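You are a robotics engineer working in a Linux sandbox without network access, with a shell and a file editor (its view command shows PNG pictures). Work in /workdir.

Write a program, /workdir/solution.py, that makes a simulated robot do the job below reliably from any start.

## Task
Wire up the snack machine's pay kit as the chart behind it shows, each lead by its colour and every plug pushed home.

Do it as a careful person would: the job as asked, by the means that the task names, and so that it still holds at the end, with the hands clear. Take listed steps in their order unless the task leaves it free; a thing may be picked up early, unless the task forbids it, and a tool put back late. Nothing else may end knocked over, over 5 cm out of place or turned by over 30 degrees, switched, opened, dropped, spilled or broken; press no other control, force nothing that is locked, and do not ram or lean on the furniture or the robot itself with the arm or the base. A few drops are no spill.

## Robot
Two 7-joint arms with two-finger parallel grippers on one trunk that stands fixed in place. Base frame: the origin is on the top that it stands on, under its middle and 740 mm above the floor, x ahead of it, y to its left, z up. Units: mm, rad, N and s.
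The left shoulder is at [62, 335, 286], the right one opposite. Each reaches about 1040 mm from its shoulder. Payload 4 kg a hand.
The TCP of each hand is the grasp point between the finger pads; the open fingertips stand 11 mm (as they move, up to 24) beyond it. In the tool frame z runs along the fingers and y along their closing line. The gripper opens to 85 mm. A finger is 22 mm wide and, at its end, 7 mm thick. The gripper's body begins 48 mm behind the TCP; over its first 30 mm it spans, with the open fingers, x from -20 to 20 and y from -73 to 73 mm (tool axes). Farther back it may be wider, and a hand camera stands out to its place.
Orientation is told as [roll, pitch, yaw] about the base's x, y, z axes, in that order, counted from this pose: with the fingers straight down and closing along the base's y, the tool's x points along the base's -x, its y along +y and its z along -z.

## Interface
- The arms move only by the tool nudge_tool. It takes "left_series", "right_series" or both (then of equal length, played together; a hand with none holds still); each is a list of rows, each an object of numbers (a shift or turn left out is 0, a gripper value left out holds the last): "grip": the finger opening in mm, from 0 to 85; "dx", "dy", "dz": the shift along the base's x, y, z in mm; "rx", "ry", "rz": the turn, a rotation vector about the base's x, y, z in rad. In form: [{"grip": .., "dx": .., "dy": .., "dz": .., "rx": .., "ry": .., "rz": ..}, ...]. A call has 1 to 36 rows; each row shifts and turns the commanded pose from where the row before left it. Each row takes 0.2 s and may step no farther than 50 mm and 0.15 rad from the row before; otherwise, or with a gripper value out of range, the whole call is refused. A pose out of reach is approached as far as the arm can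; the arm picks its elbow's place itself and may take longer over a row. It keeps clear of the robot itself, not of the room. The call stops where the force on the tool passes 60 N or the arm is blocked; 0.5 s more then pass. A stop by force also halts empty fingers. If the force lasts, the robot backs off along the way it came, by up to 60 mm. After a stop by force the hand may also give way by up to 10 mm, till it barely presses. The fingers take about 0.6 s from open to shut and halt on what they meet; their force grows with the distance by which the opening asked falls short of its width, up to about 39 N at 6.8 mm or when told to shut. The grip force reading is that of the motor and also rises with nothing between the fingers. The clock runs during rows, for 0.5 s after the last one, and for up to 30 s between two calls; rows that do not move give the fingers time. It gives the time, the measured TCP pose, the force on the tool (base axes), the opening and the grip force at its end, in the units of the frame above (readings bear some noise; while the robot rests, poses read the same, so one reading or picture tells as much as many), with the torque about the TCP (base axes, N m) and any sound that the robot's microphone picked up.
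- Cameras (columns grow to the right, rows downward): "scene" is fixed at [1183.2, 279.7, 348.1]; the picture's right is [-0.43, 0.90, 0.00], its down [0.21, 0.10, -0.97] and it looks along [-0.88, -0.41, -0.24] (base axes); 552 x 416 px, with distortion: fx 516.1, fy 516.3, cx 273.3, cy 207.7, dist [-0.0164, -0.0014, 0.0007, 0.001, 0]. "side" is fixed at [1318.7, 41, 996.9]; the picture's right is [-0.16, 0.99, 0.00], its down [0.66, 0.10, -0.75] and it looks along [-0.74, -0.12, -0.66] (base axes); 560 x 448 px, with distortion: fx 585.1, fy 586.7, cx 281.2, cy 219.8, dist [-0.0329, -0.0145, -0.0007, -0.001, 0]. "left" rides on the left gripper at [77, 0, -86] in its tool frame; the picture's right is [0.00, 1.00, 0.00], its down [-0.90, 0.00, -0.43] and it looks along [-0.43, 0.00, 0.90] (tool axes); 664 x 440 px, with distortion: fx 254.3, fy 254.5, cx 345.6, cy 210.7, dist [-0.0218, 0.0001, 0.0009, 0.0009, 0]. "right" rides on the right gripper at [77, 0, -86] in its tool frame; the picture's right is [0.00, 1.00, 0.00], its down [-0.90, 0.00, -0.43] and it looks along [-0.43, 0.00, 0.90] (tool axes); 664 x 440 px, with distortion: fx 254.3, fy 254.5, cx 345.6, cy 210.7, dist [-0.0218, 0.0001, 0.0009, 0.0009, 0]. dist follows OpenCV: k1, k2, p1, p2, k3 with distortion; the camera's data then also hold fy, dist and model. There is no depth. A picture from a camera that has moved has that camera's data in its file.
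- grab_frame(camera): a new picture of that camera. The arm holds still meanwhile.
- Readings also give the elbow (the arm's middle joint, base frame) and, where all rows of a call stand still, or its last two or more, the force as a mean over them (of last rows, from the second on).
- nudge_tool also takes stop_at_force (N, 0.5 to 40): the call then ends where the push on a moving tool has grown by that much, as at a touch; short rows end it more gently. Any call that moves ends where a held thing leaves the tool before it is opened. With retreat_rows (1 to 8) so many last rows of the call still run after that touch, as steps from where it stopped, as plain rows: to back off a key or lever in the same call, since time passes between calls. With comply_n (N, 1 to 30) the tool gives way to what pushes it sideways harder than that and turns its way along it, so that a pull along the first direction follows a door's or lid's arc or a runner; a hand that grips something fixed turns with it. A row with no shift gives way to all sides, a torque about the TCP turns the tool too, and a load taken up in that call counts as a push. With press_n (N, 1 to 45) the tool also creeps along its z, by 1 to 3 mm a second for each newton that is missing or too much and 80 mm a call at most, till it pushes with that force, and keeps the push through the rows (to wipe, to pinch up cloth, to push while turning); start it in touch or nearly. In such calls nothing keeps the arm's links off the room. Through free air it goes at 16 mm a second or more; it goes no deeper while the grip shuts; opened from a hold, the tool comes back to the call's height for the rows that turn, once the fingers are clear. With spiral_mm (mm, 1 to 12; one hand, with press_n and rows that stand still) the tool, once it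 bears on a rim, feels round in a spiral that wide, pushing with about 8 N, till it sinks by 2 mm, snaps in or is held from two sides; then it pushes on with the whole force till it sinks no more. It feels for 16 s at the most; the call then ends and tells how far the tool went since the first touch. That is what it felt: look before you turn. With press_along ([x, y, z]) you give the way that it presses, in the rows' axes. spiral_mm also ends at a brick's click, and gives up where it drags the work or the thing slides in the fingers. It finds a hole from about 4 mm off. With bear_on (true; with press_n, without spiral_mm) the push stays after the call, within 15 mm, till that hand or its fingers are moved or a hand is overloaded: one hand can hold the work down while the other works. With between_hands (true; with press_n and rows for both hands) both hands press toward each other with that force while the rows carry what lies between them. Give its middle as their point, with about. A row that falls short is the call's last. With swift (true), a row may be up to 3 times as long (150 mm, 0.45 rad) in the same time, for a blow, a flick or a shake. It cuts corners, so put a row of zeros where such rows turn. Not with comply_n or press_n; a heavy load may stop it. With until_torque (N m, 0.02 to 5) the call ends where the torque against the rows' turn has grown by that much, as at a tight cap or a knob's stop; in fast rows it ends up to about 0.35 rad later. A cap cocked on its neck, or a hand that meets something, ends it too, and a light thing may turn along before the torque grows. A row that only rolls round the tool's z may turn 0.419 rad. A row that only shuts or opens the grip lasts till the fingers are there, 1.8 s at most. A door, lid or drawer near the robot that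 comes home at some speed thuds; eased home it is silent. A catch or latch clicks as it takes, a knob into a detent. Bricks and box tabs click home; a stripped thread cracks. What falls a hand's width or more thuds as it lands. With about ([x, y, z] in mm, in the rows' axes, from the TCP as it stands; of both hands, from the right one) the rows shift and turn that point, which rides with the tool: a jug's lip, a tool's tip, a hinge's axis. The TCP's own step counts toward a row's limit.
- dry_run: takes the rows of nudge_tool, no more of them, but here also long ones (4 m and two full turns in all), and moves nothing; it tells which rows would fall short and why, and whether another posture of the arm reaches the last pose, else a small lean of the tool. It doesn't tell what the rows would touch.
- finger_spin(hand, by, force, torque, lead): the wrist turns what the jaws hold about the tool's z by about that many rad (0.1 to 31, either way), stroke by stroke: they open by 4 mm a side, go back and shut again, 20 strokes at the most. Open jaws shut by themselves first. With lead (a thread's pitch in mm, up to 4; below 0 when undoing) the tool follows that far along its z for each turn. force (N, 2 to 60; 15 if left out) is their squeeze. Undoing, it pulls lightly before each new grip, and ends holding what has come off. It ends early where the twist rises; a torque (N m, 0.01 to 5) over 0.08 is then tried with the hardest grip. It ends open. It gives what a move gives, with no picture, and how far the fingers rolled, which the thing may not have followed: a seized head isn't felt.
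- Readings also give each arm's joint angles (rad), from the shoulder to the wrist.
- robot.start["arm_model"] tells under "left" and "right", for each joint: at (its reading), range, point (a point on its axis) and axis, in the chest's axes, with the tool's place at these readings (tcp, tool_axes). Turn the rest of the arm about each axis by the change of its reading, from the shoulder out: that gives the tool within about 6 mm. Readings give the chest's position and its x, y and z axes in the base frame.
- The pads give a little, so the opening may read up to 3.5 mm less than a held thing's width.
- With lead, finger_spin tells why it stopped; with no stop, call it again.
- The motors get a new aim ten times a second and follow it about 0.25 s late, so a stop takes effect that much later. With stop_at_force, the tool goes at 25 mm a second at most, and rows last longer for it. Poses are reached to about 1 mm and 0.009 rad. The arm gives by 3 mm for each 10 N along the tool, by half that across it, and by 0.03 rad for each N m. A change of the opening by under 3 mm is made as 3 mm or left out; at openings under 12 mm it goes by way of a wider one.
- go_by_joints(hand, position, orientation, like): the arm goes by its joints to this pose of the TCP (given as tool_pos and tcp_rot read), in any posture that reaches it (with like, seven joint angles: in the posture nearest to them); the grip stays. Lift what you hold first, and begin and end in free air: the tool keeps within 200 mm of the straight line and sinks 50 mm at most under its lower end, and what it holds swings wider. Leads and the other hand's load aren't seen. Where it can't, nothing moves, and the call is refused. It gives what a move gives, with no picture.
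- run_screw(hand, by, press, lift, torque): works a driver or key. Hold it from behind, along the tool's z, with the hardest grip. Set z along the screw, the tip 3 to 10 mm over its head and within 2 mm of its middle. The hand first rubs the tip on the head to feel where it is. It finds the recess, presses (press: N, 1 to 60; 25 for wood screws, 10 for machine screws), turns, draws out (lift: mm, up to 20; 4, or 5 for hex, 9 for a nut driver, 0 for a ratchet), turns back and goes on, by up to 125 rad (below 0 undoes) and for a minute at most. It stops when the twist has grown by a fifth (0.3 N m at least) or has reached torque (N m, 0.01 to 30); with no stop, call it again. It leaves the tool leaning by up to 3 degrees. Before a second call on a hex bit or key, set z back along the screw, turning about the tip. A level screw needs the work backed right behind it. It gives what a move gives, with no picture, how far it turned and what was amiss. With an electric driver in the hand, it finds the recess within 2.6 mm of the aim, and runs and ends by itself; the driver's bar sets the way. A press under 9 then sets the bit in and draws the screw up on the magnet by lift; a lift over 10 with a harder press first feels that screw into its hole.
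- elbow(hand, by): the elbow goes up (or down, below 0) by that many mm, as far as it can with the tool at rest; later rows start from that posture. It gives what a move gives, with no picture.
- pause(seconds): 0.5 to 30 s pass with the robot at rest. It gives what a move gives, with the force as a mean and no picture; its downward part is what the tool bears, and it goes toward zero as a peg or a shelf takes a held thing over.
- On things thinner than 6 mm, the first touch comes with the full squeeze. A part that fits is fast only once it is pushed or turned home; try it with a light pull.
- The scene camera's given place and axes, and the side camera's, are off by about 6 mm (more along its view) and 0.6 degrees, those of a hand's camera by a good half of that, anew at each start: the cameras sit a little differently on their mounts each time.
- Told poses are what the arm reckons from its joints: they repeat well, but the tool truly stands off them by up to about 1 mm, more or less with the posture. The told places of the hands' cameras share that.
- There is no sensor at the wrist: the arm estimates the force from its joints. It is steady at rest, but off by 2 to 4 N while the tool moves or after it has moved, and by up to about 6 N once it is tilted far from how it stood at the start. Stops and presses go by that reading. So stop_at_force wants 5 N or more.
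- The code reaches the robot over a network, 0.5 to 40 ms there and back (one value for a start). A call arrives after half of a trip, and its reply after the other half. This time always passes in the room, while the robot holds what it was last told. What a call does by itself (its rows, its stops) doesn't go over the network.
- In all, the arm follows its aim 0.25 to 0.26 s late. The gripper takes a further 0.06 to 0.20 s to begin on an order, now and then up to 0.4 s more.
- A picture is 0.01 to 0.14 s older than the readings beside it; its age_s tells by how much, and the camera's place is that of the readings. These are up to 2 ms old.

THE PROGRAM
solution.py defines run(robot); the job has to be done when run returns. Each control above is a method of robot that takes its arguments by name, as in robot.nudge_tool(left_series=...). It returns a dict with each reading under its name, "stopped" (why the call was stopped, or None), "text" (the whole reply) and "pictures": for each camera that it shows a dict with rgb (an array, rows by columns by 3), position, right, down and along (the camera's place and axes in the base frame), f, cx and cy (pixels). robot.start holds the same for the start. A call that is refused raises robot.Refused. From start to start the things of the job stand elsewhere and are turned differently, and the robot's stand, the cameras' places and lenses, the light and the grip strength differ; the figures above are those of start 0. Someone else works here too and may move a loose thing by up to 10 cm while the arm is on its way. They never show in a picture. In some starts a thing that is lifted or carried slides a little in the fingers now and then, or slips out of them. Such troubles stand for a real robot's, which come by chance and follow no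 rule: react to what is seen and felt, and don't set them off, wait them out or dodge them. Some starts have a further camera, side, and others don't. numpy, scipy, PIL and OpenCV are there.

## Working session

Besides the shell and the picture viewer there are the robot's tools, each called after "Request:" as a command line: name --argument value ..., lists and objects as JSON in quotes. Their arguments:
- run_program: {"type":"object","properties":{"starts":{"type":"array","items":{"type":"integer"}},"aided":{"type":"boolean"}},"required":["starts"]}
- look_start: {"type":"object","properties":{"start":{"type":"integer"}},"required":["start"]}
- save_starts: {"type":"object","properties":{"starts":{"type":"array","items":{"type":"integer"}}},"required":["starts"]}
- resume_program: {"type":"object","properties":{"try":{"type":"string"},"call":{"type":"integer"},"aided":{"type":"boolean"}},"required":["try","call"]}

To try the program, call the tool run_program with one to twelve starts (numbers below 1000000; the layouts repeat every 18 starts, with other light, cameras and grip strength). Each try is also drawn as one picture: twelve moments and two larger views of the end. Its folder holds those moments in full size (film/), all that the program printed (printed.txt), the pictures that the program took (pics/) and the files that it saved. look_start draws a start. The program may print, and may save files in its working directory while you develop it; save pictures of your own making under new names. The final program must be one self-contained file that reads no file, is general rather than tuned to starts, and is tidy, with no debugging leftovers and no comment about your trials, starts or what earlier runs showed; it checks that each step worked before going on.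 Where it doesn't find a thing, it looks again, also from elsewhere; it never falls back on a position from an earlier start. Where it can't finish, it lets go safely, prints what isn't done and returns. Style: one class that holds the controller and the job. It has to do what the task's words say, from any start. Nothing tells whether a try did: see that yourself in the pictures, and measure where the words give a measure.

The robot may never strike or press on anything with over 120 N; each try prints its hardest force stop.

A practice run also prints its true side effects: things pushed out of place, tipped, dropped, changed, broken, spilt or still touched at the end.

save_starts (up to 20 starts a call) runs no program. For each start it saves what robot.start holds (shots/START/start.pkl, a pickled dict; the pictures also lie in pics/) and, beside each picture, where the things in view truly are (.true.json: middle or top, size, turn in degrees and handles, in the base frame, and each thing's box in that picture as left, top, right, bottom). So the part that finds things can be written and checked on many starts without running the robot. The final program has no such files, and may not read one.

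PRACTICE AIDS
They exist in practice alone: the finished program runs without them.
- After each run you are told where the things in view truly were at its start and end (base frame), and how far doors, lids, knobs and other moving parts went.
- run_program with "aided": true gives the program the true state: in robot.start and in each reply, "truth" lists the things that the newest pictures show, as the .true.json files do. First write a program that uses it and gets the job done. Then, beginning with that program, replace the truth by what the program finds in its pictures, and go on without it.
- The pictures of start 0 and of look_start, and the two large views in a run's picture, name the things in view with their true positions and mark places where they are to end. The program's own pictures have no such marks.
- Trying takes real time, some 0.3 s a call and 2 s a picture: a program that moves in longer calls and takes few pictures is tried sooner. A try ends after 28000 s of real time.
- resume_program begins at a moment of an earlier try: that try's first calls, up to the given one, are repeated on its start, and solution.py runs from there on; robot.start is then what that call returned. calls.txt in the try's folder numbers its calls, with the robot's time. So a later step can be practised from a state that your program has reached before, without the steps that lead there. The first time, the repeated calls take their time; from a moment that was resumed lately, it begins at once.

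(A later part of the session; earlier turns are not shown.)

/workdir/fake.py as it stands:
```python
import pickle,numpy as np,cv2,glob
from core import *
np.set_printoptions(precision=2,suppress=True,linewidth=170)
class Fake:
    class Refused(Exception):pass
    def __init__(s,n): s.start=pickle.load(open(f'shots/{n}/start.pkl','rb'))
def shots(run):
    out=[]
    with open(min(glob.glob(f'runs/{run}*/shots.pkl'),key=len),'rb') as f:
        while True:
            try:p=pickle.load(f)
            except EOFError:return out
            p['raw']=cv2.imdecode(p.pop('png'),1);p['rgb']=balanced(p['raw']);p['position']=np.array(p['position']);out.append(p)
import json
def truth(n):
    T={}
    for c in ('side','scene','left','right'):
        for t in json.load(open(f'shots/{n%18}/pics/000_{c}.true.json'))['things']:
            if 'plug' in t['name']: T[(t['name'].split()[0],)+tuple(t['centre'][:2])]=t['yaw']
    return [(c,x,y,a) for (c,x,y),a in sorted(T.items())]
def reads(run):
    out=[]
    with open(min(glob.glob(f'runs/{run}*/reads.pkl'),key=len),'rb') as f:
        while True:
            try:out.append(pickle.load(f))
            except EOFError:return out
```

```bash
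cd /workdir && sed -n 860,1300p core.py
```

```text
        return np.array(poses + [frame()])

    def meets_plug(self, tools, plugs):
        """Whether fingers that come down to these tool poses meet a plug at any of those poses."""
        balls = place(plugs, [[0, -20, 0], [0, -7, 0], [0, 7, 0]]).reshape(-1, 3)
        return np.any([self.ball_gap(*self.hand_balls(frame(z=rise) @ tools, NARROW), balls, 10) < 0
                       for rise in np.linspace(0, LIFT[2], 5)], 0)

    def reach_loose(self, hand, plug, grips):
        merit, joints = self.reach_table(hand, plug["pose"][None], grips)
        blocked = self.meets_plug(plug["pose"] @ grasp_pose(*grips.T), self.other_plugs(plug))
        return np.where(blocked, -np.inf, merit[0]), joints[0]

    def lie(self, plug, pose):
        """How a lead lies with this plug at the pose: the part that moves with the plug, the plug's body, how far
        it is from the boxes, and the places of both ends along them, now and with the plug home."""
        socket = self.sockets[plug["socket"]]
        (x, partner), (y, _) = relative(self.kit, np.array([pose, plug["partner"]]))[:, :2, 3].T
        return {"colour": plug["colour"], "lead": lead_curve(pose, plug["partner"], socket["length"])[:85],
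                "body": place(pose, [[0, 8, 0], [0, -15, 0]])[:, :2], "depth": -y,
                "ends": (x, partner), "homeward": (socket["x"], partner)}

    def harm_done(self, plug, poses):
        """For each pose that the plug may be carried to, how much that hinders each loose plug."""
        before, others = self.lie(plug, plug["pose"]), [self.lie(other, other["pose"]) for other in self.loose]
        return np.array([[hindrance(before, after, other) for other in others]
                         for after in (self.lie(plug, pose) for pose in poses)]).reshape(-1, len(others))

    def harm_suffered(self, plug, poses):
        """For each pose of the plug, how much it is hindered by each loose plug's going home."""
        moves = [(self.lie(other, other["pose"]), self.lie(other, self.home(other["socket"]))) for other in self.loose]
        return np.array([[hindrance(*move, lie) for move in moves]
                         for lie in (self.lie(plug, pose) for pose in poses)]).reshape(-1, len(moves))

    def harms(self):
        """How much the going home of each loose plug (rows) hinders each other one (columns)."""
        return np.concatenate([self.harm_done(plug, [self.home(plug["socket"])]) for plug in self.loose])

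    def uncrosses(self, plug, poses):
        """For each pose, over how many leads that cross its own the plug would be carried back."""
        places = np.array([socket["x"] for socket in self.sockets], float)
        for other in self.loose:
            places[other["socket"]] = relative(self.kit, other["pose"])[0, 3]
        now, partner = places[plug["socket"]], places[plug["socket"] ^ 1]
        return np.array([sum(crossed((now, partner), ends) and not crossed((x, partner), ends) for ends in places.reshape(-1, 2))
                         for x in relative(self.kit, poses)[:, 0, 3]])

    def crowding(self, plug, poses, room):
        """By how much the poses lack the given room from the leads of other colours."""
        return np.maximum(0, room - cdist(poses[:, :2, 3], foreign(self.leads, plug["colour"])[::2, :2]).min(1))

    def spots_for(self, socket):
        """Spots on the table, and the merit of the way from each straight into the socket."""
        if "spots" not in self.sockets[socket]:
            spots = self.kit @ frame(*lattice(np.arange(-330, 331, 30), [-48, -65, -90, -120, -160, -200, -240]).T, PLUG_Z)
            onward = np.full(len(spots), -np.inf)
            for hand in HANDS:
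                grips = PLUGGING_GRIPS[np.isfinite(self.reach_socket(hand, socket)[0])]
                if len(grips):
                    onward = np.maximum(onward, self.reach_table(hand, spots, grips[[0, -1]])[0].max(1))
            self.sockets[socket]["spots"] = spots, onward
        return self.sockets[socket]["spots"]

    def plan_direct(self, plug):
        """Plans that take the plug from where it lies into its socket."""
        plans = []
        for hand in HANDS:
            take, above = self.reach_loose(hand, plug, PLUGGING_GRIPS)
            put, entries = self.reach_socket(hand, plug["socket"])
            merit = np.minimum(take, put) - 0.3 * np.abs(PLUGGING_GRIPS[:, 0] - 17) - 10 * (hand == "left")
            plans += [{"act": self.plug_in, "merit": merit[i], "hand": hand, "grip": PLUGGING_GRIPS[i],
                       "above": above[i], "entry": entries[i]} for i in np.flatnonzero(np.isfinite(merit))]
        return plans

    def plan_by_table(self, plug, aside=False):
        """Plans that lay the plug on a clear spot: one nearer to going into its socket, or out of the other leads' way."""
        socket = self.sockets[plug["socket"]]
        spots, onward = self.spots_for(plug["socket"])
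        good = np.isfinite(onward)
        rest = apart(np.r_[spots, [plug["pose"]]][:, None], spots[good]).min(1, initial=1000)
        cost = np.where(good, -2 * np.minimum(onward, 20), 60 + rest[:-1] / 2) + apart(spots, self.home(plug["socket"])) / 10
        way, span = apart(spots, plug["pose"]), apart(spots, plug["partner"])
        clear = ((apart(spots[:, None], self.other_plugs(plug)).min(1) > 50) & (way > 25) & (way < 260)
                 & (span < max(socket["length"] - 150, apart(plug["pose"], plug["partner"])))
                 & (aside | good | (rest[:-1] < rest[-1] - 60)))
        if not clear.any():
            return []
        spots, cost = spots[clear], (cost + way / 10)[clear]
        # A plug that is laid beyond its lead's other end twists the lead.
        side = np.sign(socket["x"] - self.sockets[plug["socket"] ^ 1]["x"])
        harm = self.harm_done(plug, spots).sum(1) + (side * (spots - plug["partner"])[:, :3, 3] @ self.kit[:3, 0] < 50)
        if aside:
            harms = self.harms()
            column = np.array([other is plug for other in self.loose])
            harm += order_costs(np.where(column, self.harm_suffered(plug, spots)[..., None], harms)).min(1)
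            harm += self.uncrosses(plug, spots)
            cost += np.where(harm < order_costs(harms).min() - 0.3, 0, np.inf) + np.maximum(0, relative(self.kit, spots)[:, 1, 3] + 90)
        cost += (150 if aside else 60) * harm + 2.5 * self.crowding(plug, spots, 35)
        few = [i for i in np.argsort(cost)[:70] if np.isfinite(cost[i])]
        plans = []
        for hand in HANDS if few else ():
            take, above = self.reach_loose(hand, plug, MOVING_GRIPS)
            take = np.minimum(take, 20) - np.abs(MOVING_GRIPS - [5, 0, 4, 3]) @ [0.5, 0.1, 1, 0] - 5 * (hand == "left")
            leaders = {tuple(MOVING_GRIPS[i, :2]): i for i in np.argsort(take) if np.isfinite(take[i])}
            best = sorted(leaders.values(), key=lambda i: -take[i])[:4]
            if best:
                put, entries = self.reach_table(hand, spots[few], MOVING_GRIPS[best])
                merit = take[best] + np.minimum(put, 15) - cost[few, None]
                plans += [{"act": self.relocate, "merit": merit[i, j], "hand": hand, "grip": MOVING_GRIPS[best[j]],
                           "above": above[best[j]], "entry": entries[i, j], "spot": spots[few[i]], "harm": harm[few[i]]}
                          for i, j in np.argwhere(np.isfinite(merit))]
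        return plans

    def plan_pull(self, plug):
        """Plans that draw a plug which the fingers cannot get at out into the open by its cable."""
        holds = self.trace_cable(plug)
        if not len(holds):
            return []
        at, bearing, way = lattice(range(len(holds)), np.radians(np.arange(-75, 76, 25)), [50, 80, 120]).T
        at = at.astype(int)
        pulls = -way[:, None] * (holds[at] @ frame(yaw=bearing))[:, :3, 1]
        # The cable is stiff: a plug near the fingers keeps its place to them, one farther off trails behind.
        slack = holds[at, :3, 3] - plug["pose"][:3, 3]
        length = np.linalg.norm(slack, axis=1, keepdims=True)
        trailed = slack * (pulls * slack).sum(1, keepdims=True) / length ** 2
        ends = frame(*(trailed + (pulls - trailed) * np.clip(1.3 - length / 200, 0.2, 1)).T) @ plug["pose"]
        cost = apart(ends, self.kit @ frame(y=-130)) / 2 + way / 5 + length[:, 0] / 10
        cost += 3 * self.crowding(plug, ends, 38) + 4 * self.crowding(plug, holds, 30)[at]
        cost += 2 * np.maximum(0, 50 - apart(ends[:, None], self.other_plugs(plug)).min(1))
        cost += 20 * self.harm_suffered(plug, ends).sum(1) + 3 * np.maximum(0, relative(self.kit, ends)[:, 1, 3] + 60)
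        cost[place(np.linalg.inv(self.kit), holds[at, :3, 3] + pulls)[:, 1] < -300] = np.inf
        cost = cost[:, None] + np.abs(CABLE_GRIPS[:, 0]) / 3 + 20 * (CABLE_GRIPS[:, 1] % 180 != 0)
        tools = holds[:, None] @ grasp_pose(*CABLE_GRIPS.T)
        cost[self.meets_plug(tools, np.r_[self.other_plugs(plug), [plug["pose"]]])[at]] = np.inf
        plans = []
        for hand in HANDS:
            worth = np.minimum(self.reach_table(hand, holds, CABLE_GRIPS)[0][at], 15) - cost
            i, grip = np.unravel_index(np.argsort(-worth, axis=None)[:min(150, np.isfinite(worth).sum())], worth.shape)
            if len(i):
                start = tools[at[i], grip]
                drawn = frame(*pulls[i].T) @ start
                merit, above = self.reach(hand, [frame(*LIFT) @ drawn, drawn, (drawn + start) / 2, start, frame(*LIFT) @ start])
                merit = np.minimum(merit, 15) - cost[i, grip]
                plans += [{"act": self.pull, "merit": merit[j], "hand": hand, "above": above[j], "tool": start[j],
                           "pull": pulls[i[j]]} for j in np.flatnonzero(np.isfinite(merit))]
        return plans

    def best_of(self, plug, plans):
        """The best plan for which a free way is found. After failures, chance has a say."""
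        doubt = 4 * self.failures[plug["socket"]]
        for plan in sorted(plans, key=lambda plan: doubt * self.random.normal() - plan["merit"])[:4]:
            if "grip" in plan:
                hand, held = plan["hand"], np.linalg.inv(grasp_pose(*plan["grip"]))
                plan["way"] = self.route(hand, plan["above"], plan["entry"], PARKS[OTHER[hand]], 2 * PLUG_HALF[0], held)
            if plan.get("way", True):
                return dict(plan, plug=plug)
        return None

    def plan_onward(self, plug):
        """The plan that does the most to get this plug home."""
        planners = [self.plan_direct, self.plan_by_table, self.plan_pull]
        remedy = self.plan_pull if covered(plug, self.leads) else self.remedies.get(plug["socket"])
        for planner in sorted(planners, key=lambda planner: planner != remedy):
            plan = self.best_of(plug, planner(plug))
            if plan is not None:
                return dict(plan, last_resort=remedy == self.plan_pull)
        return None

    def choose(self):
        """The next move. Outer sockets go first, but no lead is laid over a plug that is still to be taken."""
        if not self.loose:
            return None
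        self.loose.sort(key=lambda plug: (self.failures[plug["socket"]] // 3, -abs(self.sockets[plug["socket"]]["x"])))
        harms = self.harms()
        for plug, harm in zip(self.loose, harms.sum(1)):
            plan = self.plan_onward(plug) if harm < 0.25 else None
            if plan is not None and plan.get("harm", 0) < 0.5:
                return plan
        asides = [self.best_of(plug, self.plan_by_table(plug, aside=True)) for plug in self.loose
                  if not covered(plug, self.leads) and self.failures[plug["socket"]] < 3]
        if any(asides):
            plan = max(filter(None, asides), key=lambda plan: plan["merit"])
            self.failures[plan["plug"]["socket"]] += 1
            return plan
        costs = order_costs(harms) + [self.failures[plug["socket"]] / 6 for plug in self.loose]
        return next(filter(None, (self.plan_onward(self.loose[i]) for i in np.argsort(costs))), None)

    # ------------------------------------------------------------------ handling

    def plug_in_hand(self, hand, picture, colour):
        """How far the held plug is off its noted pose, across and along it; it must not have slid far."""
        pose = self.tool(hand) @ self.held
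        offset, quality = fit_plug(picture, tint(picture["rgb"], colour),
                                   lambda rows: pose @ frame(rows[:, 0], rows[:, 1], 0, 0, rows[:, 2]), np.zeros(3), [1, 3, 0.1])
        if quality < 0.55 or abs(offset[1]) > 3.5 or abs(offset[2]) > 0.17:
            raise RuntimeError(f"the {colour} plug does not sit right in the fingers")
        return offset[:2]

    def approach(self, plan):
        self.take_turn(plan["hand"])
        self.grip(plan["hand"], NARROW)
        self.travel(plan["hand"], plan["above"])

    def close_on(self, hand, goal, least, most, opening=0):
        """Lowers the tool to the goal and shuts the fingers on something of the given width."""
        self.move(hand, frame(z=30) @ goal, stop_at_force=12)
        self.move(hand, goal, within=0.5, stop_at_force=10)
        self.nudge(hand, [{"grip": opening}, {}])
        if not least < self.opening(hand) < most:
            raise RuntimeError(f"the fingers closed to {self.opening(hand)} mm, not on what they were meant to")

    def flatten(self, hand):
        """Presses a lightly held plug onto the table, so that it turns flat between the pads, and grips it firmly."""
        self.nudge(hand, [{}] * 14, press_n=18, press_along=[0, 0, -1])
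        self.nudge(hand, [{"grip": 0}, {}])
        self.nudge(hand, [{}] * 8, press_n=3, press_along=[0, 0, -1])

    def sight_again(self, plug, picture):
        """The plug as it shows in a closer picture, in which other leads may hide a part of it."""
        pose, colour = plug["pose"], plug["colour"]
        for seen in self.find_plugs(picture, [colour]):
            if apart(seen["pose"], pose) < 14 and seen["pose"][:3, 1] @ pose[:3, 1] > 0.97:
                return seen
        seen = sighting(picture, tint(picture["rgb"], colour), [*pose[:2, 3], yaw_of(pose)], [3, 3, 0.08])
        if seen["quality"] < 0.4:
            raise RuntimeError(f"the {colour} plug is no longer where it was seen")
        return seen

    def pick(self, plan):
        hand, plug, grip = plan["hand"], plan["plug"], plan["grip"].copy()
        self.approach(plan)
        picture = self.look(hand)
        plug.update(self.sight_again(plug, picture))
        leads = self.find_leads([picture])
        self.remedies[plug["socket"]] = self.plan_pull
        if covered(plug, leads) and not plan.get("last_resort"):
            raise RuntimeError(f"another lead lies over the {plug['colour']} plug")
        beside = np.abs(place(np.linalg.inv(plug["pose"]), foreign(leads, plug["colour"])) + [0, grip[2], 0])
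        if ((beside[:, 0] < NARROW / 2 + 10) & (beside[:, 1] < PAD_HALF_WIDTH + 3)).sum() > 3:
            grip[3] = max(grip[3], 5.3)
        if plan["act"] == self.plug_in and (plug["tipped"] or plug["socket"] in self.askew):
            self.close_on(hand, plug["pose"] @ grasp_pose(*grip[:3], 7), 15.9, 18.3, opening=15.3)
            self.flatten(hand)
        else:
            self.close_on(hand, plug["pose"] @ grasp_pose(*grip), 15.7, 18)
        del self.remedies[plug["socket"]]
        # The pads square the plug, so only its place and pitch between them stay as they were.
        nominal = np.linalg.inv(grasp_pose(*grip))
        error = relative(nominal, relative(self.tool(hand), plug["pose"]))
        self.held = nominal @ frame(0, error[1, 3], error[2, 3], 0, error[2, 1])
        self.move(hand, frame(*LIFT) @ self.tool(hand))

    def expect_plug(self, hand):
        if self.opening(hand) < 12:
            raise RuntimeError("the plug slipped out of the fingers")

    def carry(self, hand, way):
        for stop in way:
            self.travel(hand, stop)
            self.expect_plug(hand)

    def hold_at(self, hand, pose, **options):
        self.move(hand, pose @ np.linalg.inv(self.held), **options)

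    def let_go(self, hand):
        self.nudge(hand, [{"grip": NARROW}, {}])
        self.held = None
        self.shift(hand, LIFT)

    def lay_down(self, hand, spot):
        self.hold_at(hand, frame(z=15) @ spot)
        self.shift(hand, [0, 0, spot[2, 3] + 0.5 - (self.tool(hand) @ self.held)[2, 3]], stop_at_force=6)
        self.let_go(hand)

    def aim(self, hand, socket, distance):
        """Sights the socket past the held plug; gives the pose that the plug will have when it is home."""
        home = self.home(socket)
        for _ in range(3):
            self.hold_at(hand, home @ frame(y=-distance), within=0.7)
            picture = self.look(hand)
            sight = self.plug_in_hand(hand, picture, self.sockets[socket]["colour"])
            offset, quality = fit_socket(picture, self.kit, self.sockets[socket], 5)
            if quality < 0.5:
                break
            aimed, home = home, self.home(socket) @ frame(*(offset - sight))
            if abs(relative(aimed, home)[0, 3]) < 2:
                break
        return home

    def press(self, hand, goal, force, idle):
        """Presses the held plug along the goal's y, turning it to the goal's bearing and easing it of side loads."""
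        tool, load = self.tool(hand), (self.force(hand) - idle) @ goal[:3, :3]
        turn = turn_between(tool @ self.held, goal) + goal[:3, 0] * DROOP * (force + load[1])
        ease = goal[:3, :3] @ ((load - np.clip(load, -3, 3)) * [0.4, 0, 0.3])
        tip = place(tool @ self.held, [[0, PLUG_HALF[1] + PLUG_TIP / 2, 0]])[0] - tool[:3, 3]
        self.nudge(hand, rows_of(ease, turn, 4) + [{}] * 6, press_n=force, press_along=goal[:3, 1].tolist(), about=tip.tolist())

    def push(self, hand, goal):
        """Presses the plug in, harder by steps while it goes on, and eases off; tells whether it snapped home."""
        idle, snaps = self.force(hand), self.heard["snap"]
        for force, near in PUSHES:
            self.press(hand, goal, force, idle)
            short = -relative(goal, self.tool(hand) @ self.held)[1, 3]
            if self.heard["snap"] > snaps or short > near or self.opening(hand) < 12:
                break
        self.press(hand, goal, 3, idle)
        return self.heard["snap"] > snaps

    def plug_in(self, plan):
        hand, plug, distance = plan["hand"], plan["plug"], standoff(plan["grip"][0])
        self.pick(plan)
        self.carry(hand, plan["way"])
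        self.askew.add(plug["socket"])
        home = self.aim(hand, plug["socket"], distance)
        for x, z in PROBES:
            self.hold_at(hand, home @ frame(x, -PLUG_TIP - 4, z), within=0.3)
            if self.push(hand, home @ frame(x, 0, z)):
                self.seated.add(plug["socket"])
                self.askew.remove(plug["socket"])
                self.plugged[plug["socket"]] = dict(plan, above=plan["entry"], tool=self.tool(hand), held=self.held, pushes=1)
                return self.let_go(hand)
            self.expect_plug(hand)
        self.hold_at(hand, home @ frame(y=-distance))
        if self.failures[plug["socket"]]:
            self.remedies[plug["socket"]] = self.plan_by_table
        raise RuntimeError(f"the {plug['colour']} plug did not go home")

    def push_again(self, socket):
        """Takes hold of a plug that may have been drawn part way out, and pushes it home."""
        plan = self.plugged[socket]
        plan["pushes"] += 1
        self.approach(plan)
        try:
            self.close_on(plan["hand"], plan["tool"], 15.7, 18)
            self.held = plan["held"]
            self.push(plan["hand"], plan["tool"] @ self.held)
        finally:
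            self.let_go(plan["hand"])

    def relocate(self, plan):
        self.pick(plan)
        self.carry(plan["hand"], plan["way"])
        self.lay_down(plan["hand"], plan["spot"])

    def pull(self, plan):
        hand = plan["hand"]
        self.remedies.pop(plan["plug"]["socket"], None)
        self.approach(plan)
        self.close_on(hand, plan["tool"], 1, 12)
        self.shift(hand, [0, 0, 5])
        self.shift(hand, plan["pull"], stop_at_force=6)
        self.expect_free(hand)
        self.let_go(hand)

    def put_back(self, plan):
        """Lays the held plug where it was taken from."""
        hand = plan["hand"]
        pose = self.tool(hand) @ self.held
        if apart(pose, self.home(plan["plug"]["socket"])) < PLUG_TIP + 4:
            self.shift(hand, -(PLUG_TIP + 4) * pose[:3, 1])
        self.shift(hand, [0, 0, 20])
        self.travel(hand, plan["above"])
        self.lay_down(hand, plan["plug"]["pose"])

    def recover(self, plan):
        """Gets the hand empty and clear after a step that did not work."""
        hand = plan["hand"]
        if self.held is not None and self.opening(hand) > 12:
            try:
                return self.put_back(plan)
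            except RuntimeError:
                self.shift(hand, [0, 0, PLUG_Z + 1 - (self.tool(hand) @ self.held)[2, 3]], stop_at_force=6)
        if self.tool(hand)[2, 3] < 75 or self.held is not None:
            self.let_go(hand)

    # ------------------------------------------------------------------ the job

    def prepare(self):
        for hand in HANDS:
            self.shift(hand, [0, 0, max(0, CHART_TOP + 35 - self.tool(hand)[2, 3])])
        for hand in HANDS:
            self.travel(hand, PARKS[hand])
        self.read_chart(self.find_kit())
        for hand in HANDS[::-1]:
            self.calibrate(hand)
        self.find_sockets()

    def advance(self, anew):
        """Looks the table over and makes the best move."""
        self.survey(anew)
        plan = self.choose()
        if plan is None:
            raise RuntimeError("no loose plug is seen within reach")
        try:
            plan["act"](plan)
        except RuntimeError:
            socket = plan["plug"]["socket"]
            self.failures[socket] += 1
            if self.failures[socket] % 4 == 0:
                self.remedies[socket] = self.plan_pull
            self.recover(plan)
            raise

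    def wire(self):
        setbacks = 0
        for _ in range(50):
            try:
                if len(self.seated) == len(self.sockets) or self.heard["pop"] or setbacks % 3 == 2:
                    for socket in self.check_seated():
                        if self.plugged[socket]["pushes"] < 3:
                            self.push_again(socket)
                    if len(self.seated) == len(self.sockets) and not self.heard["pop"]:
                        return
                self.advance(anew=setbacks > 0)
                setbacks = 0
            except RuntimeError as trouble:
                print(f"Setback: {trouble}.")
                setbacks += 1
                if setbacks > 9:
                    return

    def run(self):
        for step in (lambda: (self.prepare(), self.wire()), lambda: self.take_turn("left"), lambda: self.take_turn("right")):
            try:
                step()
            except RuntimeError as trouble:
                print(f"Giving up: {trouble}.")
        missing = [name for i, name in enumerate(SOCKET_NAMES) if i not in self.seated]
        print(f"Not done: no plug is home in {', '.join(missing)}." if missing else "All eight plugs are home.")


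def run(robot):
    Wiring(robot).run()
```

```bash
cd /workdir && cat plantest.py dev.py log.py ed.py
```

```text
from fake import *
import time,sys
kits=pickle.load(open('kits2.pkl','rb'))
rng=np.random.default_rng(1)
HH=lambda p:f" !{p['harm']:.1f}"*int(p['harm']>.25)
def mk(s):
    w=Wiring(Fake(s))
    w.set_kit(*kits[s]);w.sockets=[{"x":x,"hole":h,"colour":c,"length":L,"shade":BOXES[BOXES[:,0]<x][-1,4]} for (_,xs,h,L),c in zip(CHART_ROWS,COLOURS) for x in xs]
    return w
def see(w,P):
    w.loose=w.pair_up(P);w.leads={}
    for c in COLOURS:
        so=w.sockets_for(c);E=[next((p['pose'] for p in w.loose if p['socket']==i),w.home(i)) for i in so]
        cv=lead_curve(*E,w.sockets[so[0]]['length']);cv=np.linspace(cv[:-1],cv[1:],4,axis=1,endpoint=False).reshape(-1,2);z=np.full(len(cv),3.)
        for i in w.seated&set(so): z=np.maximum(z,np.interp(np.linalg.norm(cv-w.home(i)[:2,3],axis=1),[45,160],[40,3]))
        w.leads[c]=np.c_[cv,z]
if __name__=='__main__':
  for s in map(int,sys.argv[1:]) if sys.argv[1:] else range(18):
    w=mk(s)
    P=[dict(colour=c,pose=frame(x,y,PLUG_Z,np.radians(a)),quality=1,id=i) for i,(c,x,y,a) in enumerate(truth(s))]
    o=[];t=time.time();K=lambda p:str(relative(w.kit,p)[:2,3].round().astype(int).tolist()).replace(' ','')[1:-1]
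    for k in range(22):
        if len(w.seated)==8:break
        see(w,P);f=sum(w.failures.values());plan=w.choose()
        if plan is None: o.append('STUCK '+str([(p['colour'],K(p['pose'])) for p in w.loose]));break
        h=plan['hand'];act=plan['act'].__name__;so=plan['plug']['socket'];plug=next(p for p in P if p['id']==plan['plug']['id'])
        r='' if len(plan.get('way',[0]))==1 else f"/{len(plan['way'])}"
        x=f"{w.sockets[so]['x']}{'L'*(h=='left')}"+(f"t{plan['grip'][0]:.0f}{'f'*int(plan['grip'][1]>0)}" if 'grip' in plan and (h=='left' or act!='plug_in') else '')+r+'COV'*int(covered(plan['plug'],w.leads))
        if act=='plug_in':
            hd=w.harm_done(plan['plug'],[w.home(so)]).sum();x+=f'!{hd:.1f}'*int(hd>.25)
            w.seated.add(so);P=[p for p in P if p is not plug]
        elif act=='relocate': x=f"[{'A'*(sum(w.failures.values())>f)}{x} {K(plug['pose'])}>{K(plan['spot'])}{HH(plan)}]";plug['pose']=plan['spot']@frame(*rng.normal(size=2)*3,0,rng.normal()*.15)
        else:
            hold=place(plan['tool'],[[0,0,23.7]])[0];hold[2]=PLUG_Z;d=hold-plug['pose'][:3,3];L=np.linalg.norm(d);old=K(plug['pose']);p=plan['pull'];tr=d*(p@d)/L**2
            plug['pose']=frame(*(tr+(p-tr)*np.clip(1.3-L/200,.2,1)))@plug['pose'];x=f"[PULL {x} {old}>{K(plug['pose'])} L{L:.0f}]"
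        o.append(x)
    print(s,':',*o,f'{time.time()-t:.0f}s',flush=True)


import pickle,time
class Rec:
    def __init__(s,robot): s.r=robot;s.start=robot.start;s.Refused=robot.Refused;s.last=robot.start;s.n=0;s.pics=0
    def __getattr__(s,name):
        def call(**kw):
            r=getattr(s.r,name)(**kw);s.n+=1
            if name=='grab_frame':
                s.pics+=1;p=dict(r['pictures'][kw['camera']]);p['cam']=kw['camera'];p['n']=s.n
                p['read']={k:v for k,v in s.last.items() if k not in('pictures','text','arm_model')}
                p['png']=cv2.imencode('.png',p.pop('rgb'))[1]
                with open('shots.pkl','ab') as f: pickle.dump(p,f)
            elif name!='dry_run':
                s.last=r
                with open('reads.pkl','ab') as f: pickle.dump((s.n,name,kw,{k:v for k,v in r.items() if k not in('pictures','arm_model')}),f)
            return r
        return call


np.set_printoptions(precision=2,suppress=True,linewidth=200)
def kp(w,p):
    r=relative(w.kit,p);return f"({r[0,3]:.1f},{r[1,3]:.1f},{r[2,3]:.1f},{np.degrees(yaw_of(r)):.0f})"
class Dev(Wiring):
    def L(s,*a):
        with open('log.txt','a') as f: print(f"[{s.robot.n} t{s.reading['time']:.0f}]",*a,file=f)
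    def set_kit(s,*a,**k):
        super().set_kit(*a,**k);s.L('kit',np.array([a[0],a[1],np.degrees(a[2])]))
    def calibrate(s,h):
        super().calibrate(h);s.L('cal',h,s.camera_shift[h])
    def survey(s,*a):
        n=s.robot.pics;super().survey(*a);s.L('survey',s.robot.pics-n,*[p['colour'][0]+kp(s,p['pose'])+f"q{p['quality']:.2f}"+'T'*p['tipped'] for p in s.loose])
    def choose(s):
        with open('state.pkl','ab') as f: pickle.dump((s.robot.n,{k:v for k,v in s.__dict__.items() if k not in('robot','reading','remedies')}),f)
        t=time.process_time();plan=super().choose()
        if plan is None: s.L('NOPLAN');return None
        plug=plan['plug'];so=plug['socket']
        s.L('PLAN',plug['colour'],kp(s,plug['pose']),'->',s.sockets[so]['x'],plan['act'].__name__,plan['hand'],plan.get('grip'),f"m{plan['merit']:.0f}",'spot'+kp(s,plan['spot']) if 'spot' in plan else 'at'+kp(s,plan['tool'])+str(plan['pull']@s.kit[:3,:3]) if 'pull' in plan else '',f"h{s.harm_done(plug,[s.home(so)]).sum():.1f}/{plan.get('harm',0):.1f}",'COV'*int(covered(plug,s.leads)),f'{time.process_time()-t:.0f}s')
        return plan
    def plug_in_hand(s,*a,**k):
        try: return super().plug_in_hand(*a,**k)
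        finally: s.L('  inhand',LQ[1],f'q{LQ[0]:.2f}',f'w{s.opening(a[0]):.1f}')
    def aim(s,*a):
        r=super().aim(*a);s.L('  aim',kp(s,r));return r
    def nudge(s,h,rows,**o):
        super().nudge(h,rows,**o)
        if 'press_n' in o or s.reading['stopped'] or s.reading.get('heard'):
            s.L('  nudge',{k:v for k,v in o.items() if k not in('press_along','about')},kp(s,s.tool(h)@(s.held if s.held is not None else np.eye(4))),s.force(h)@s.kit[:3,:3],s.reading.get('heard'),(s.reading['stopped'] or '')[:60])
    def check_seated(s):
        LF.clear();r=super().check_seated();s.L('seated',*['%.2f/%.1f'%max((q,g[1]) for g,q in LF[i::8]) for i in range(8)],'proud',r);return r
    def command(s,c,**k):
        try: super().command(c,**k)
        except RuntimeError as e: s.L('REFUSED',e);raise
        if 'leant on' in s.reading['text']: s.L('LEANT',s.reading['text'][-200:].replace('\n',' '))
        if 'like' in k and (s.reading['stopped'] or s.reading.get('heard')): s.L('GO',s.reading['stopped'],s.reading.get('heard'))
    def flatten(s,h):
        z=s.tool(h)[2,3];super().flatten(h);s.L('FLAT',f'{s.tool(h)[2,3]-z:.1f}')
    def recover(s,*a):
        s.L('RECOVER');super().recover(*a)
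    def travel(s,h,goal):
        n=s.robot.n;super().travel(h,goal)
        g=s.clearance(h,s.joints(h)[None],s.joints(OTHER[h]),30)[0][0]
        if s.robot.n>n and g<25: s.L('  travel',h,f'off {np.abs(s.joints(h)-goal).max():.3f} gap {g:.0f}')
LQ=[0];LF=[];_fp=fit_plug
def fit_plug(*a,**k):
    r=_fp(*a,**k);LQ[:]=r[1],r[0];LF.append(r);del LF[:-80];return r
_fs=fit_socket
def fit_socket(picture,kit,socket,span):
    r=_fs(picture,kit,socket,span)
    if span<8: W.L('  socket',socket['x'],r[0],f'q{r[1]:.2f}')
    return r
_print=print
def print(*a,**k):
    if 'file' not in k: W.L('PRINT',*a)
    _print(*a,**k)
def run(robot):
    global W
    W=Dev(Rec(robot));W.run()
import re
class E:
    def __init__(s,p='core.py'): s.p=p;s.t=open(p).read()
    def rep(s,a,b,n=1):
        assert s.t.count(a)==n,(s.t.count(a),a);s.t=s.t.replace(a,b)
    def meth(s,name,new):
        m=re.search(r'^    def '+name+r'\(.*?(?=^    def |^    @static|^    # ---|^\ndef )',s.t,re.S|re.M);assert m,name
        s.t=s.t[:m.start()]+(new.strip('\n')+'\n\n' if new.strip() else '')+s.t[m.end():]
    def save(s): open(s.p,'w').write(s.t)
```

```bash
cd /workdir && diff core_025.py core.py | head -300
```

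```text
7a8
> from itertools import permutations
25,26c26,27
< CHART_ROWS = ((310, (-190, -75), (6.5, 6.5), 430), (260, (-310, 75), (13, 9), 680),
<               (211, (-25, 190), (13, 9), 430), (161, (25, 310), (13, 5), 680))
---
> CHART_ROWS = ((310, (-190, -75), (6.5, 6.5), 410), (260, (-310, 75), (13, 9), 660),
>               (211, (-25, 190), (13, 9), 410), (161, (25, 310), (13, 5), 640))
127,131c128,134
<     """Level points along a lead that bows between plugs at these two poses."""
<     t = np.linspace(0, 1, 100)[:, None]
<     chord = start[:2, 3] + t * t * (3 - 2 * t) * (end - start)[:2, 3]
<     bow = -3 * t * (1 - t) * ((1 - t) * start[:2, 1] + t * end[:2, 1])
<     curves = chord + np.arange(20, 420, 20)[:, None, None] * bow
---
>     """Level points along a lead that lies in a U between plugs at these two poses."""
>     angles = np.linspace(0, np.pi, 120)[:, None]
>     ray = np.c_[np.cos(angles), np.sin(angles)]
>     across, out = np.hsplit(ray / np.linalg.norm(ray, 4, axis=1, keepdims=True), 2)
>     share = (1 - across) / 2
>     chord = (1 - share) * start[:2, 3] + share * end[:2, 3]
>     curves = chord - np.arange(20, 400, 10)[:, None, None] * out * ((1 - share) * start[:2, 1] + share * end[:2, 1])
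135,137c138,145
< def hindrance(upper, lower):
<     """From 0 to 1: how surely one lead covers the plug of another, or will be hooked when that plug is carried."""
<     if upper["colour"] == lower["colour"]:
---
> def crossed(ends, others):
>     """Whether two leads must cross, by the places of their ends along the row of boxes."""
>     return np.prod(np.subtract.outer(ends, others)) < 0
> 
> 
> def hindrance(before, after, other):
>     """From 0 to 1: how much the plug of another lead is hindered by a lead that is carried from one lie to another."""
>     if other["colour"] == after["colour"]:
139,140c147,161
<     body, tail, way = (cdist(upper["lead"], lower[part]).min() for part in ("body", "tail", "way"))
<     return 1 if max(tail, way) < 7 else np.interp(body, [22, 42], [1, 0])
---
>     cover = np.interp(cdist(after["lead"], other["body"]).min(), [18, 36], [1, 0])
>     # Of two leads that cross, the lower one winds round the upper when it is carried back over it.
>     if crossed(after["ends"], other["ends"]):
>         winds = not crossed(after["ends"], other["homeward"])
>     else:
>         winds = crossed(before["ends"], other["ends"]) and before["depth"] < other["depth"]
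>     return max(cover, 0.7 * winds)
> 
> 
> def order_costs(harms):
>     """For each plug, the least sum of harms[..., earlier, later] over the orders in which it goes first."""
>     count = harms.shape[-1]
>     ranks = np.argsort(list(permutations(range(count))), axis=1)
>     costs = np.tensordot(harms, ranks[:, :, None] < ranks[:, None], ((-2, -1), (1, 2)))
>     return costs.reshape(harms.shape[:-1] + (-1,)).min(-1)
342a364
>         self.plugged = {}  # for each socket, how its plug was put in
805c827
<         """Looks at every socket from close by and notes which hold a plug that is home."""
---
>         """Looks at the sockets from close by and notes which hold a plug; gives those whose plug stands out."""
815,816c837,839
<         self.seated = {i for i, (quality, gap) in sightings.items() if quality > 0.6 and gap < 4}
<         return sightings
---
>         gaps = {i: gap for i, (quality, gap) in sightings.items() if quality > 0.6 and i in self.plugged}
>         self.seated = set(gaps)
>         return [i for i, gap in gaps.items() if gap > np.median(list(gaps.values())) + 1.8]
851,857c874,880
<         """How a lead lies with this plug at the pose: the part that moves with the plug, the stretch
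<         just behind it, the plug's body and its way from there to the socket."""
<         curve = lead_curve(pose, plug["partner"], self.sockets[plug["socket"]]["length"])
<         along = np.cumsum(np.linalg.norm(np.diff(curve, axis=0), axis=1))
<         way = np.linspace(pose[:2, 3], place(self.home(plug["socket"]), [[0, -40, 0]])[0, :2], 50)
<         return {"colour": plug["colour"], "lead": curve[:70], "tail": curve[1:][along < 160], "way": way,
<                 "body": place(pose, [[0, 8, 0], [0, -15, 0]])[:, :2]}
---
>         """How a lead lies with this plug at the pose: the part that moves with the plug, the plug's body, how far
>         it is from the boxes, and the places of both ends along them, now and with the plug home."""
>         socket = self.sockets[plug["socket"]]
>         (x, partner), (y, _) = relative(self.kit, np.array([pose, plug["partner"]]))[:, :2, 3].T
>         return {"colour": plug["colour"], "lead": lead_curve(pose, plug["partner"], socket["length"])[:85],
>                 "body": place(pose, [[0, 8, 0], [0, -15, 0]])[:, :2], "depth": -y,
>                 "ends": (x, partner), "homeward": (socket["x"], partner)}
860,862c883,886
<         """For each pose of the plug, how many of the other loose plugs its lead would hinder."""
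<         others = [self.lie(other, other["pose"]) for other in self.loose]
<         return np.array([sum(hindrance(lie, other) for other in others) for lie in (self.lie(plug, pose) for pose in poses)])
---
>         """For each pose that the plug may be carried to, how much that hinders each loose plug."""
>         before, others = self.lie(plug, plug["pose"]), [self.lie(other, other["pose"]) for other in self.loose]
>         return np.array([[hindrance(before, after, other) for other in others]
>                          for after in (self.lie(plug, pose) for pose in poses)]).reshape(-1, len(others))
865,867c889,905
<         """For each pose of the plug, how many leads would hinder it once their loose plugs are home."""
<         others = [self.lie(other, self.home(other["socket"])) for other in self.loose]
<         return np.array([sum(hindrance(other, lie) for other in others) for lie in (self.lie(plug, pose) for pose in poses)])
---
>         """For each pose of the plug, how much it is hindered by each loose plug's going home."""
>         moves = [(self.lie(other, other["pose"]), self.lie(other, self.home(other["socket"]))) for other in self.loose]
>         return np.array([[hindrance(*move, lie) for move in moves]
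>                          for lie in (self.lie(plug, pose) for pose in poses)]).reshape(-1, len(moves))
> 
>     def harms(self):
>         """How much the going home of each loose plug (rows) hinders each other one (columns)."""
>         return np.concatenate([self.harm_done(plug, [self.home(plug["socket"])]) for plug in self.loose])
> 
>     def uncrosses(self, plug, poses):
>         """For each pose, over how many leads that cross its own the plug would be carried back."""
>         places = np.array([socket["x"] for socket in self.sockets], float)
>         for other in self.loose:
>             places[other["socket"]] = relative(self.kit, other["pose"])[0, 3]
>         now, partner = places[plug["socket"]], places[plug["socket"] ^ 1]
>         return np.array([sum(crossed((now, partner), ends) and not crossed((x, partner), ends) for ends in places.reshape(-1, 2))
>                          for x in relative(self.kit, poses)[:, 0, 3]])
906a945,946
>         if not clear.any():
>             return []
910c950
<         harm = self.harm_done(plug, spots) + (side * (spots - plug["partner"])[:, :3, 3] @ self.kit[:3, 0] < 50)
---
>         harm = self.harm_done(plug, spots).sum(1) + (side * (spots - plug["partner"])[:, :3, 3] @ self.kit[:3, 0] < 50)
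912,913c952,956
<             harm += self.harm_suffered(plug, spots)
<             cost[harm > self.harm_suffered(plug, [plug["pose"]]) - 0.4] = np.inf
---
>             harms = self.harms()
>             column = np.array([other is plug for other in self.loose])
>             harm += order_costs(np.where(column, self.harm_suffered(plug, spots)[..., None], harms)).min(1)
>             harm += self.uncrosses(plug, spots)
>             cost += np.where(harm < order_costs(harms).min() - 0.3, 0, np.inf) + np.maximum(0, relative(self.kit, spots)[:, 1, 3] + 90)
946c989
<         cost += 20 * self.harm_suffered(plug, ends) + 3 * np.maximum(0, relative(self.kit, ends)[:, 1, 3] + 60)
---
>         cost += 20 * self.harm_suffered(plug, ends).sum(1) + 3 * np.maximum(0, relative(self.kit, ends)[:, 1, 3] + 60)
987,990c1030,1035
<         harm = {plug["socket"]: self.harm_done(plug, [self.home(plug["socket"])])[0] for plug in self.loose}
<         plugs = sorted(self.loose, key=lambda plug: (self.failures[plug["socket"]] // 3, -abs(self.sockets[plug["socket"]]["x"])))
<         for plug in plugs:
<             plan = self.plan_onward(plug) if harm[plug["socket"]] < 0.5 else None
---
>         if not self.loose:
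>             return None
>         self.loose.sort(key=lambda plug: (self.failures[plug["socket"]] // 3, -abs(self.sockets[plug["socket"]]["x"])))
>         harms = self.harms()
>         for plug, harm in zip(self.loose, harms.sum(1)):
>             plan = self.plan_onward(plug) if harm < 0.25 else None
993,1003c1038,1045
<         for plug in sorted(plugs, key=lambda plug: -self.harm_suffered(plug, [plug["pose"]])[0]):
<             if not covered(plug, self.leads) and self.failures[plug["socket"]] < 3:
<                 plan = self.best_of(plug, self.plan_by_table(plug, aside=True))
<                 if plan is not None:
<                     self.failures[plug["socket"]] += 1
<                     return plan
<         for plug in sorted(plugs, key=lambda plug: harm[plug["socket"]] + self.failures[plug["socket"]] / 6):
<             plan = self.plan_onward(plug)
<             if plan is not None:
<                 return plan
<         return None
---
>         asides = [self.best_of(plug, self.plan_by_table(plug, aside=True)) for plug in self.loose
>                   if not covered(plug, self.leads) and self.failures[plug["socket"]] < 3]
>         if any(asides):
>             plan = max(filter(None, asides), key=lambda plan: plan["merit"])
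>             self.failures[plan["plug"]["socket"]] += 1
>             return plan
>         costs = order_costs(harms) + [self.failures[plug["socket"]] / 6 for plug in self.loose]
>         return next(filter(None, (self.plan_onward(self.loose[i]) for i in np.argsort(costs))), None)
1136a1179
>                 self.plugged[plug["socket"]] = dict(plan, above=plan["entry"], tool=self.tool(hand), held=self.held, pushes=1)
1143a1187,1198
>     def push_again(self, socket):
>         """Takes hold of a plug that may have been drawn part way out, and pushes it home."""
>         plan = self.plugged[socket]
>         plan["pushes"] += 1
>         self.approach(plan)
>         try:
>             self.close_on(plan["hand"], plan["tool"], 15.7, 18)
>             self.held = plan["held"]
>             self.push(plan["hand"], plan["tool"] @ self.held)
>         finally:
>             self.let_go(plan["hand"])
> 
1213,1214c1268,1271
<                     self.check_seated()
<                     if len(self.seated) == len(self.sockets):
---
>                     for socket in self.check_seated():
>                         if self.plugged[socket]["pushes"] < 3:
>                             self.push_again(socket)
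>                     if len(self.seated) == len(self.sockets) and not self.heard["pop"]:
```

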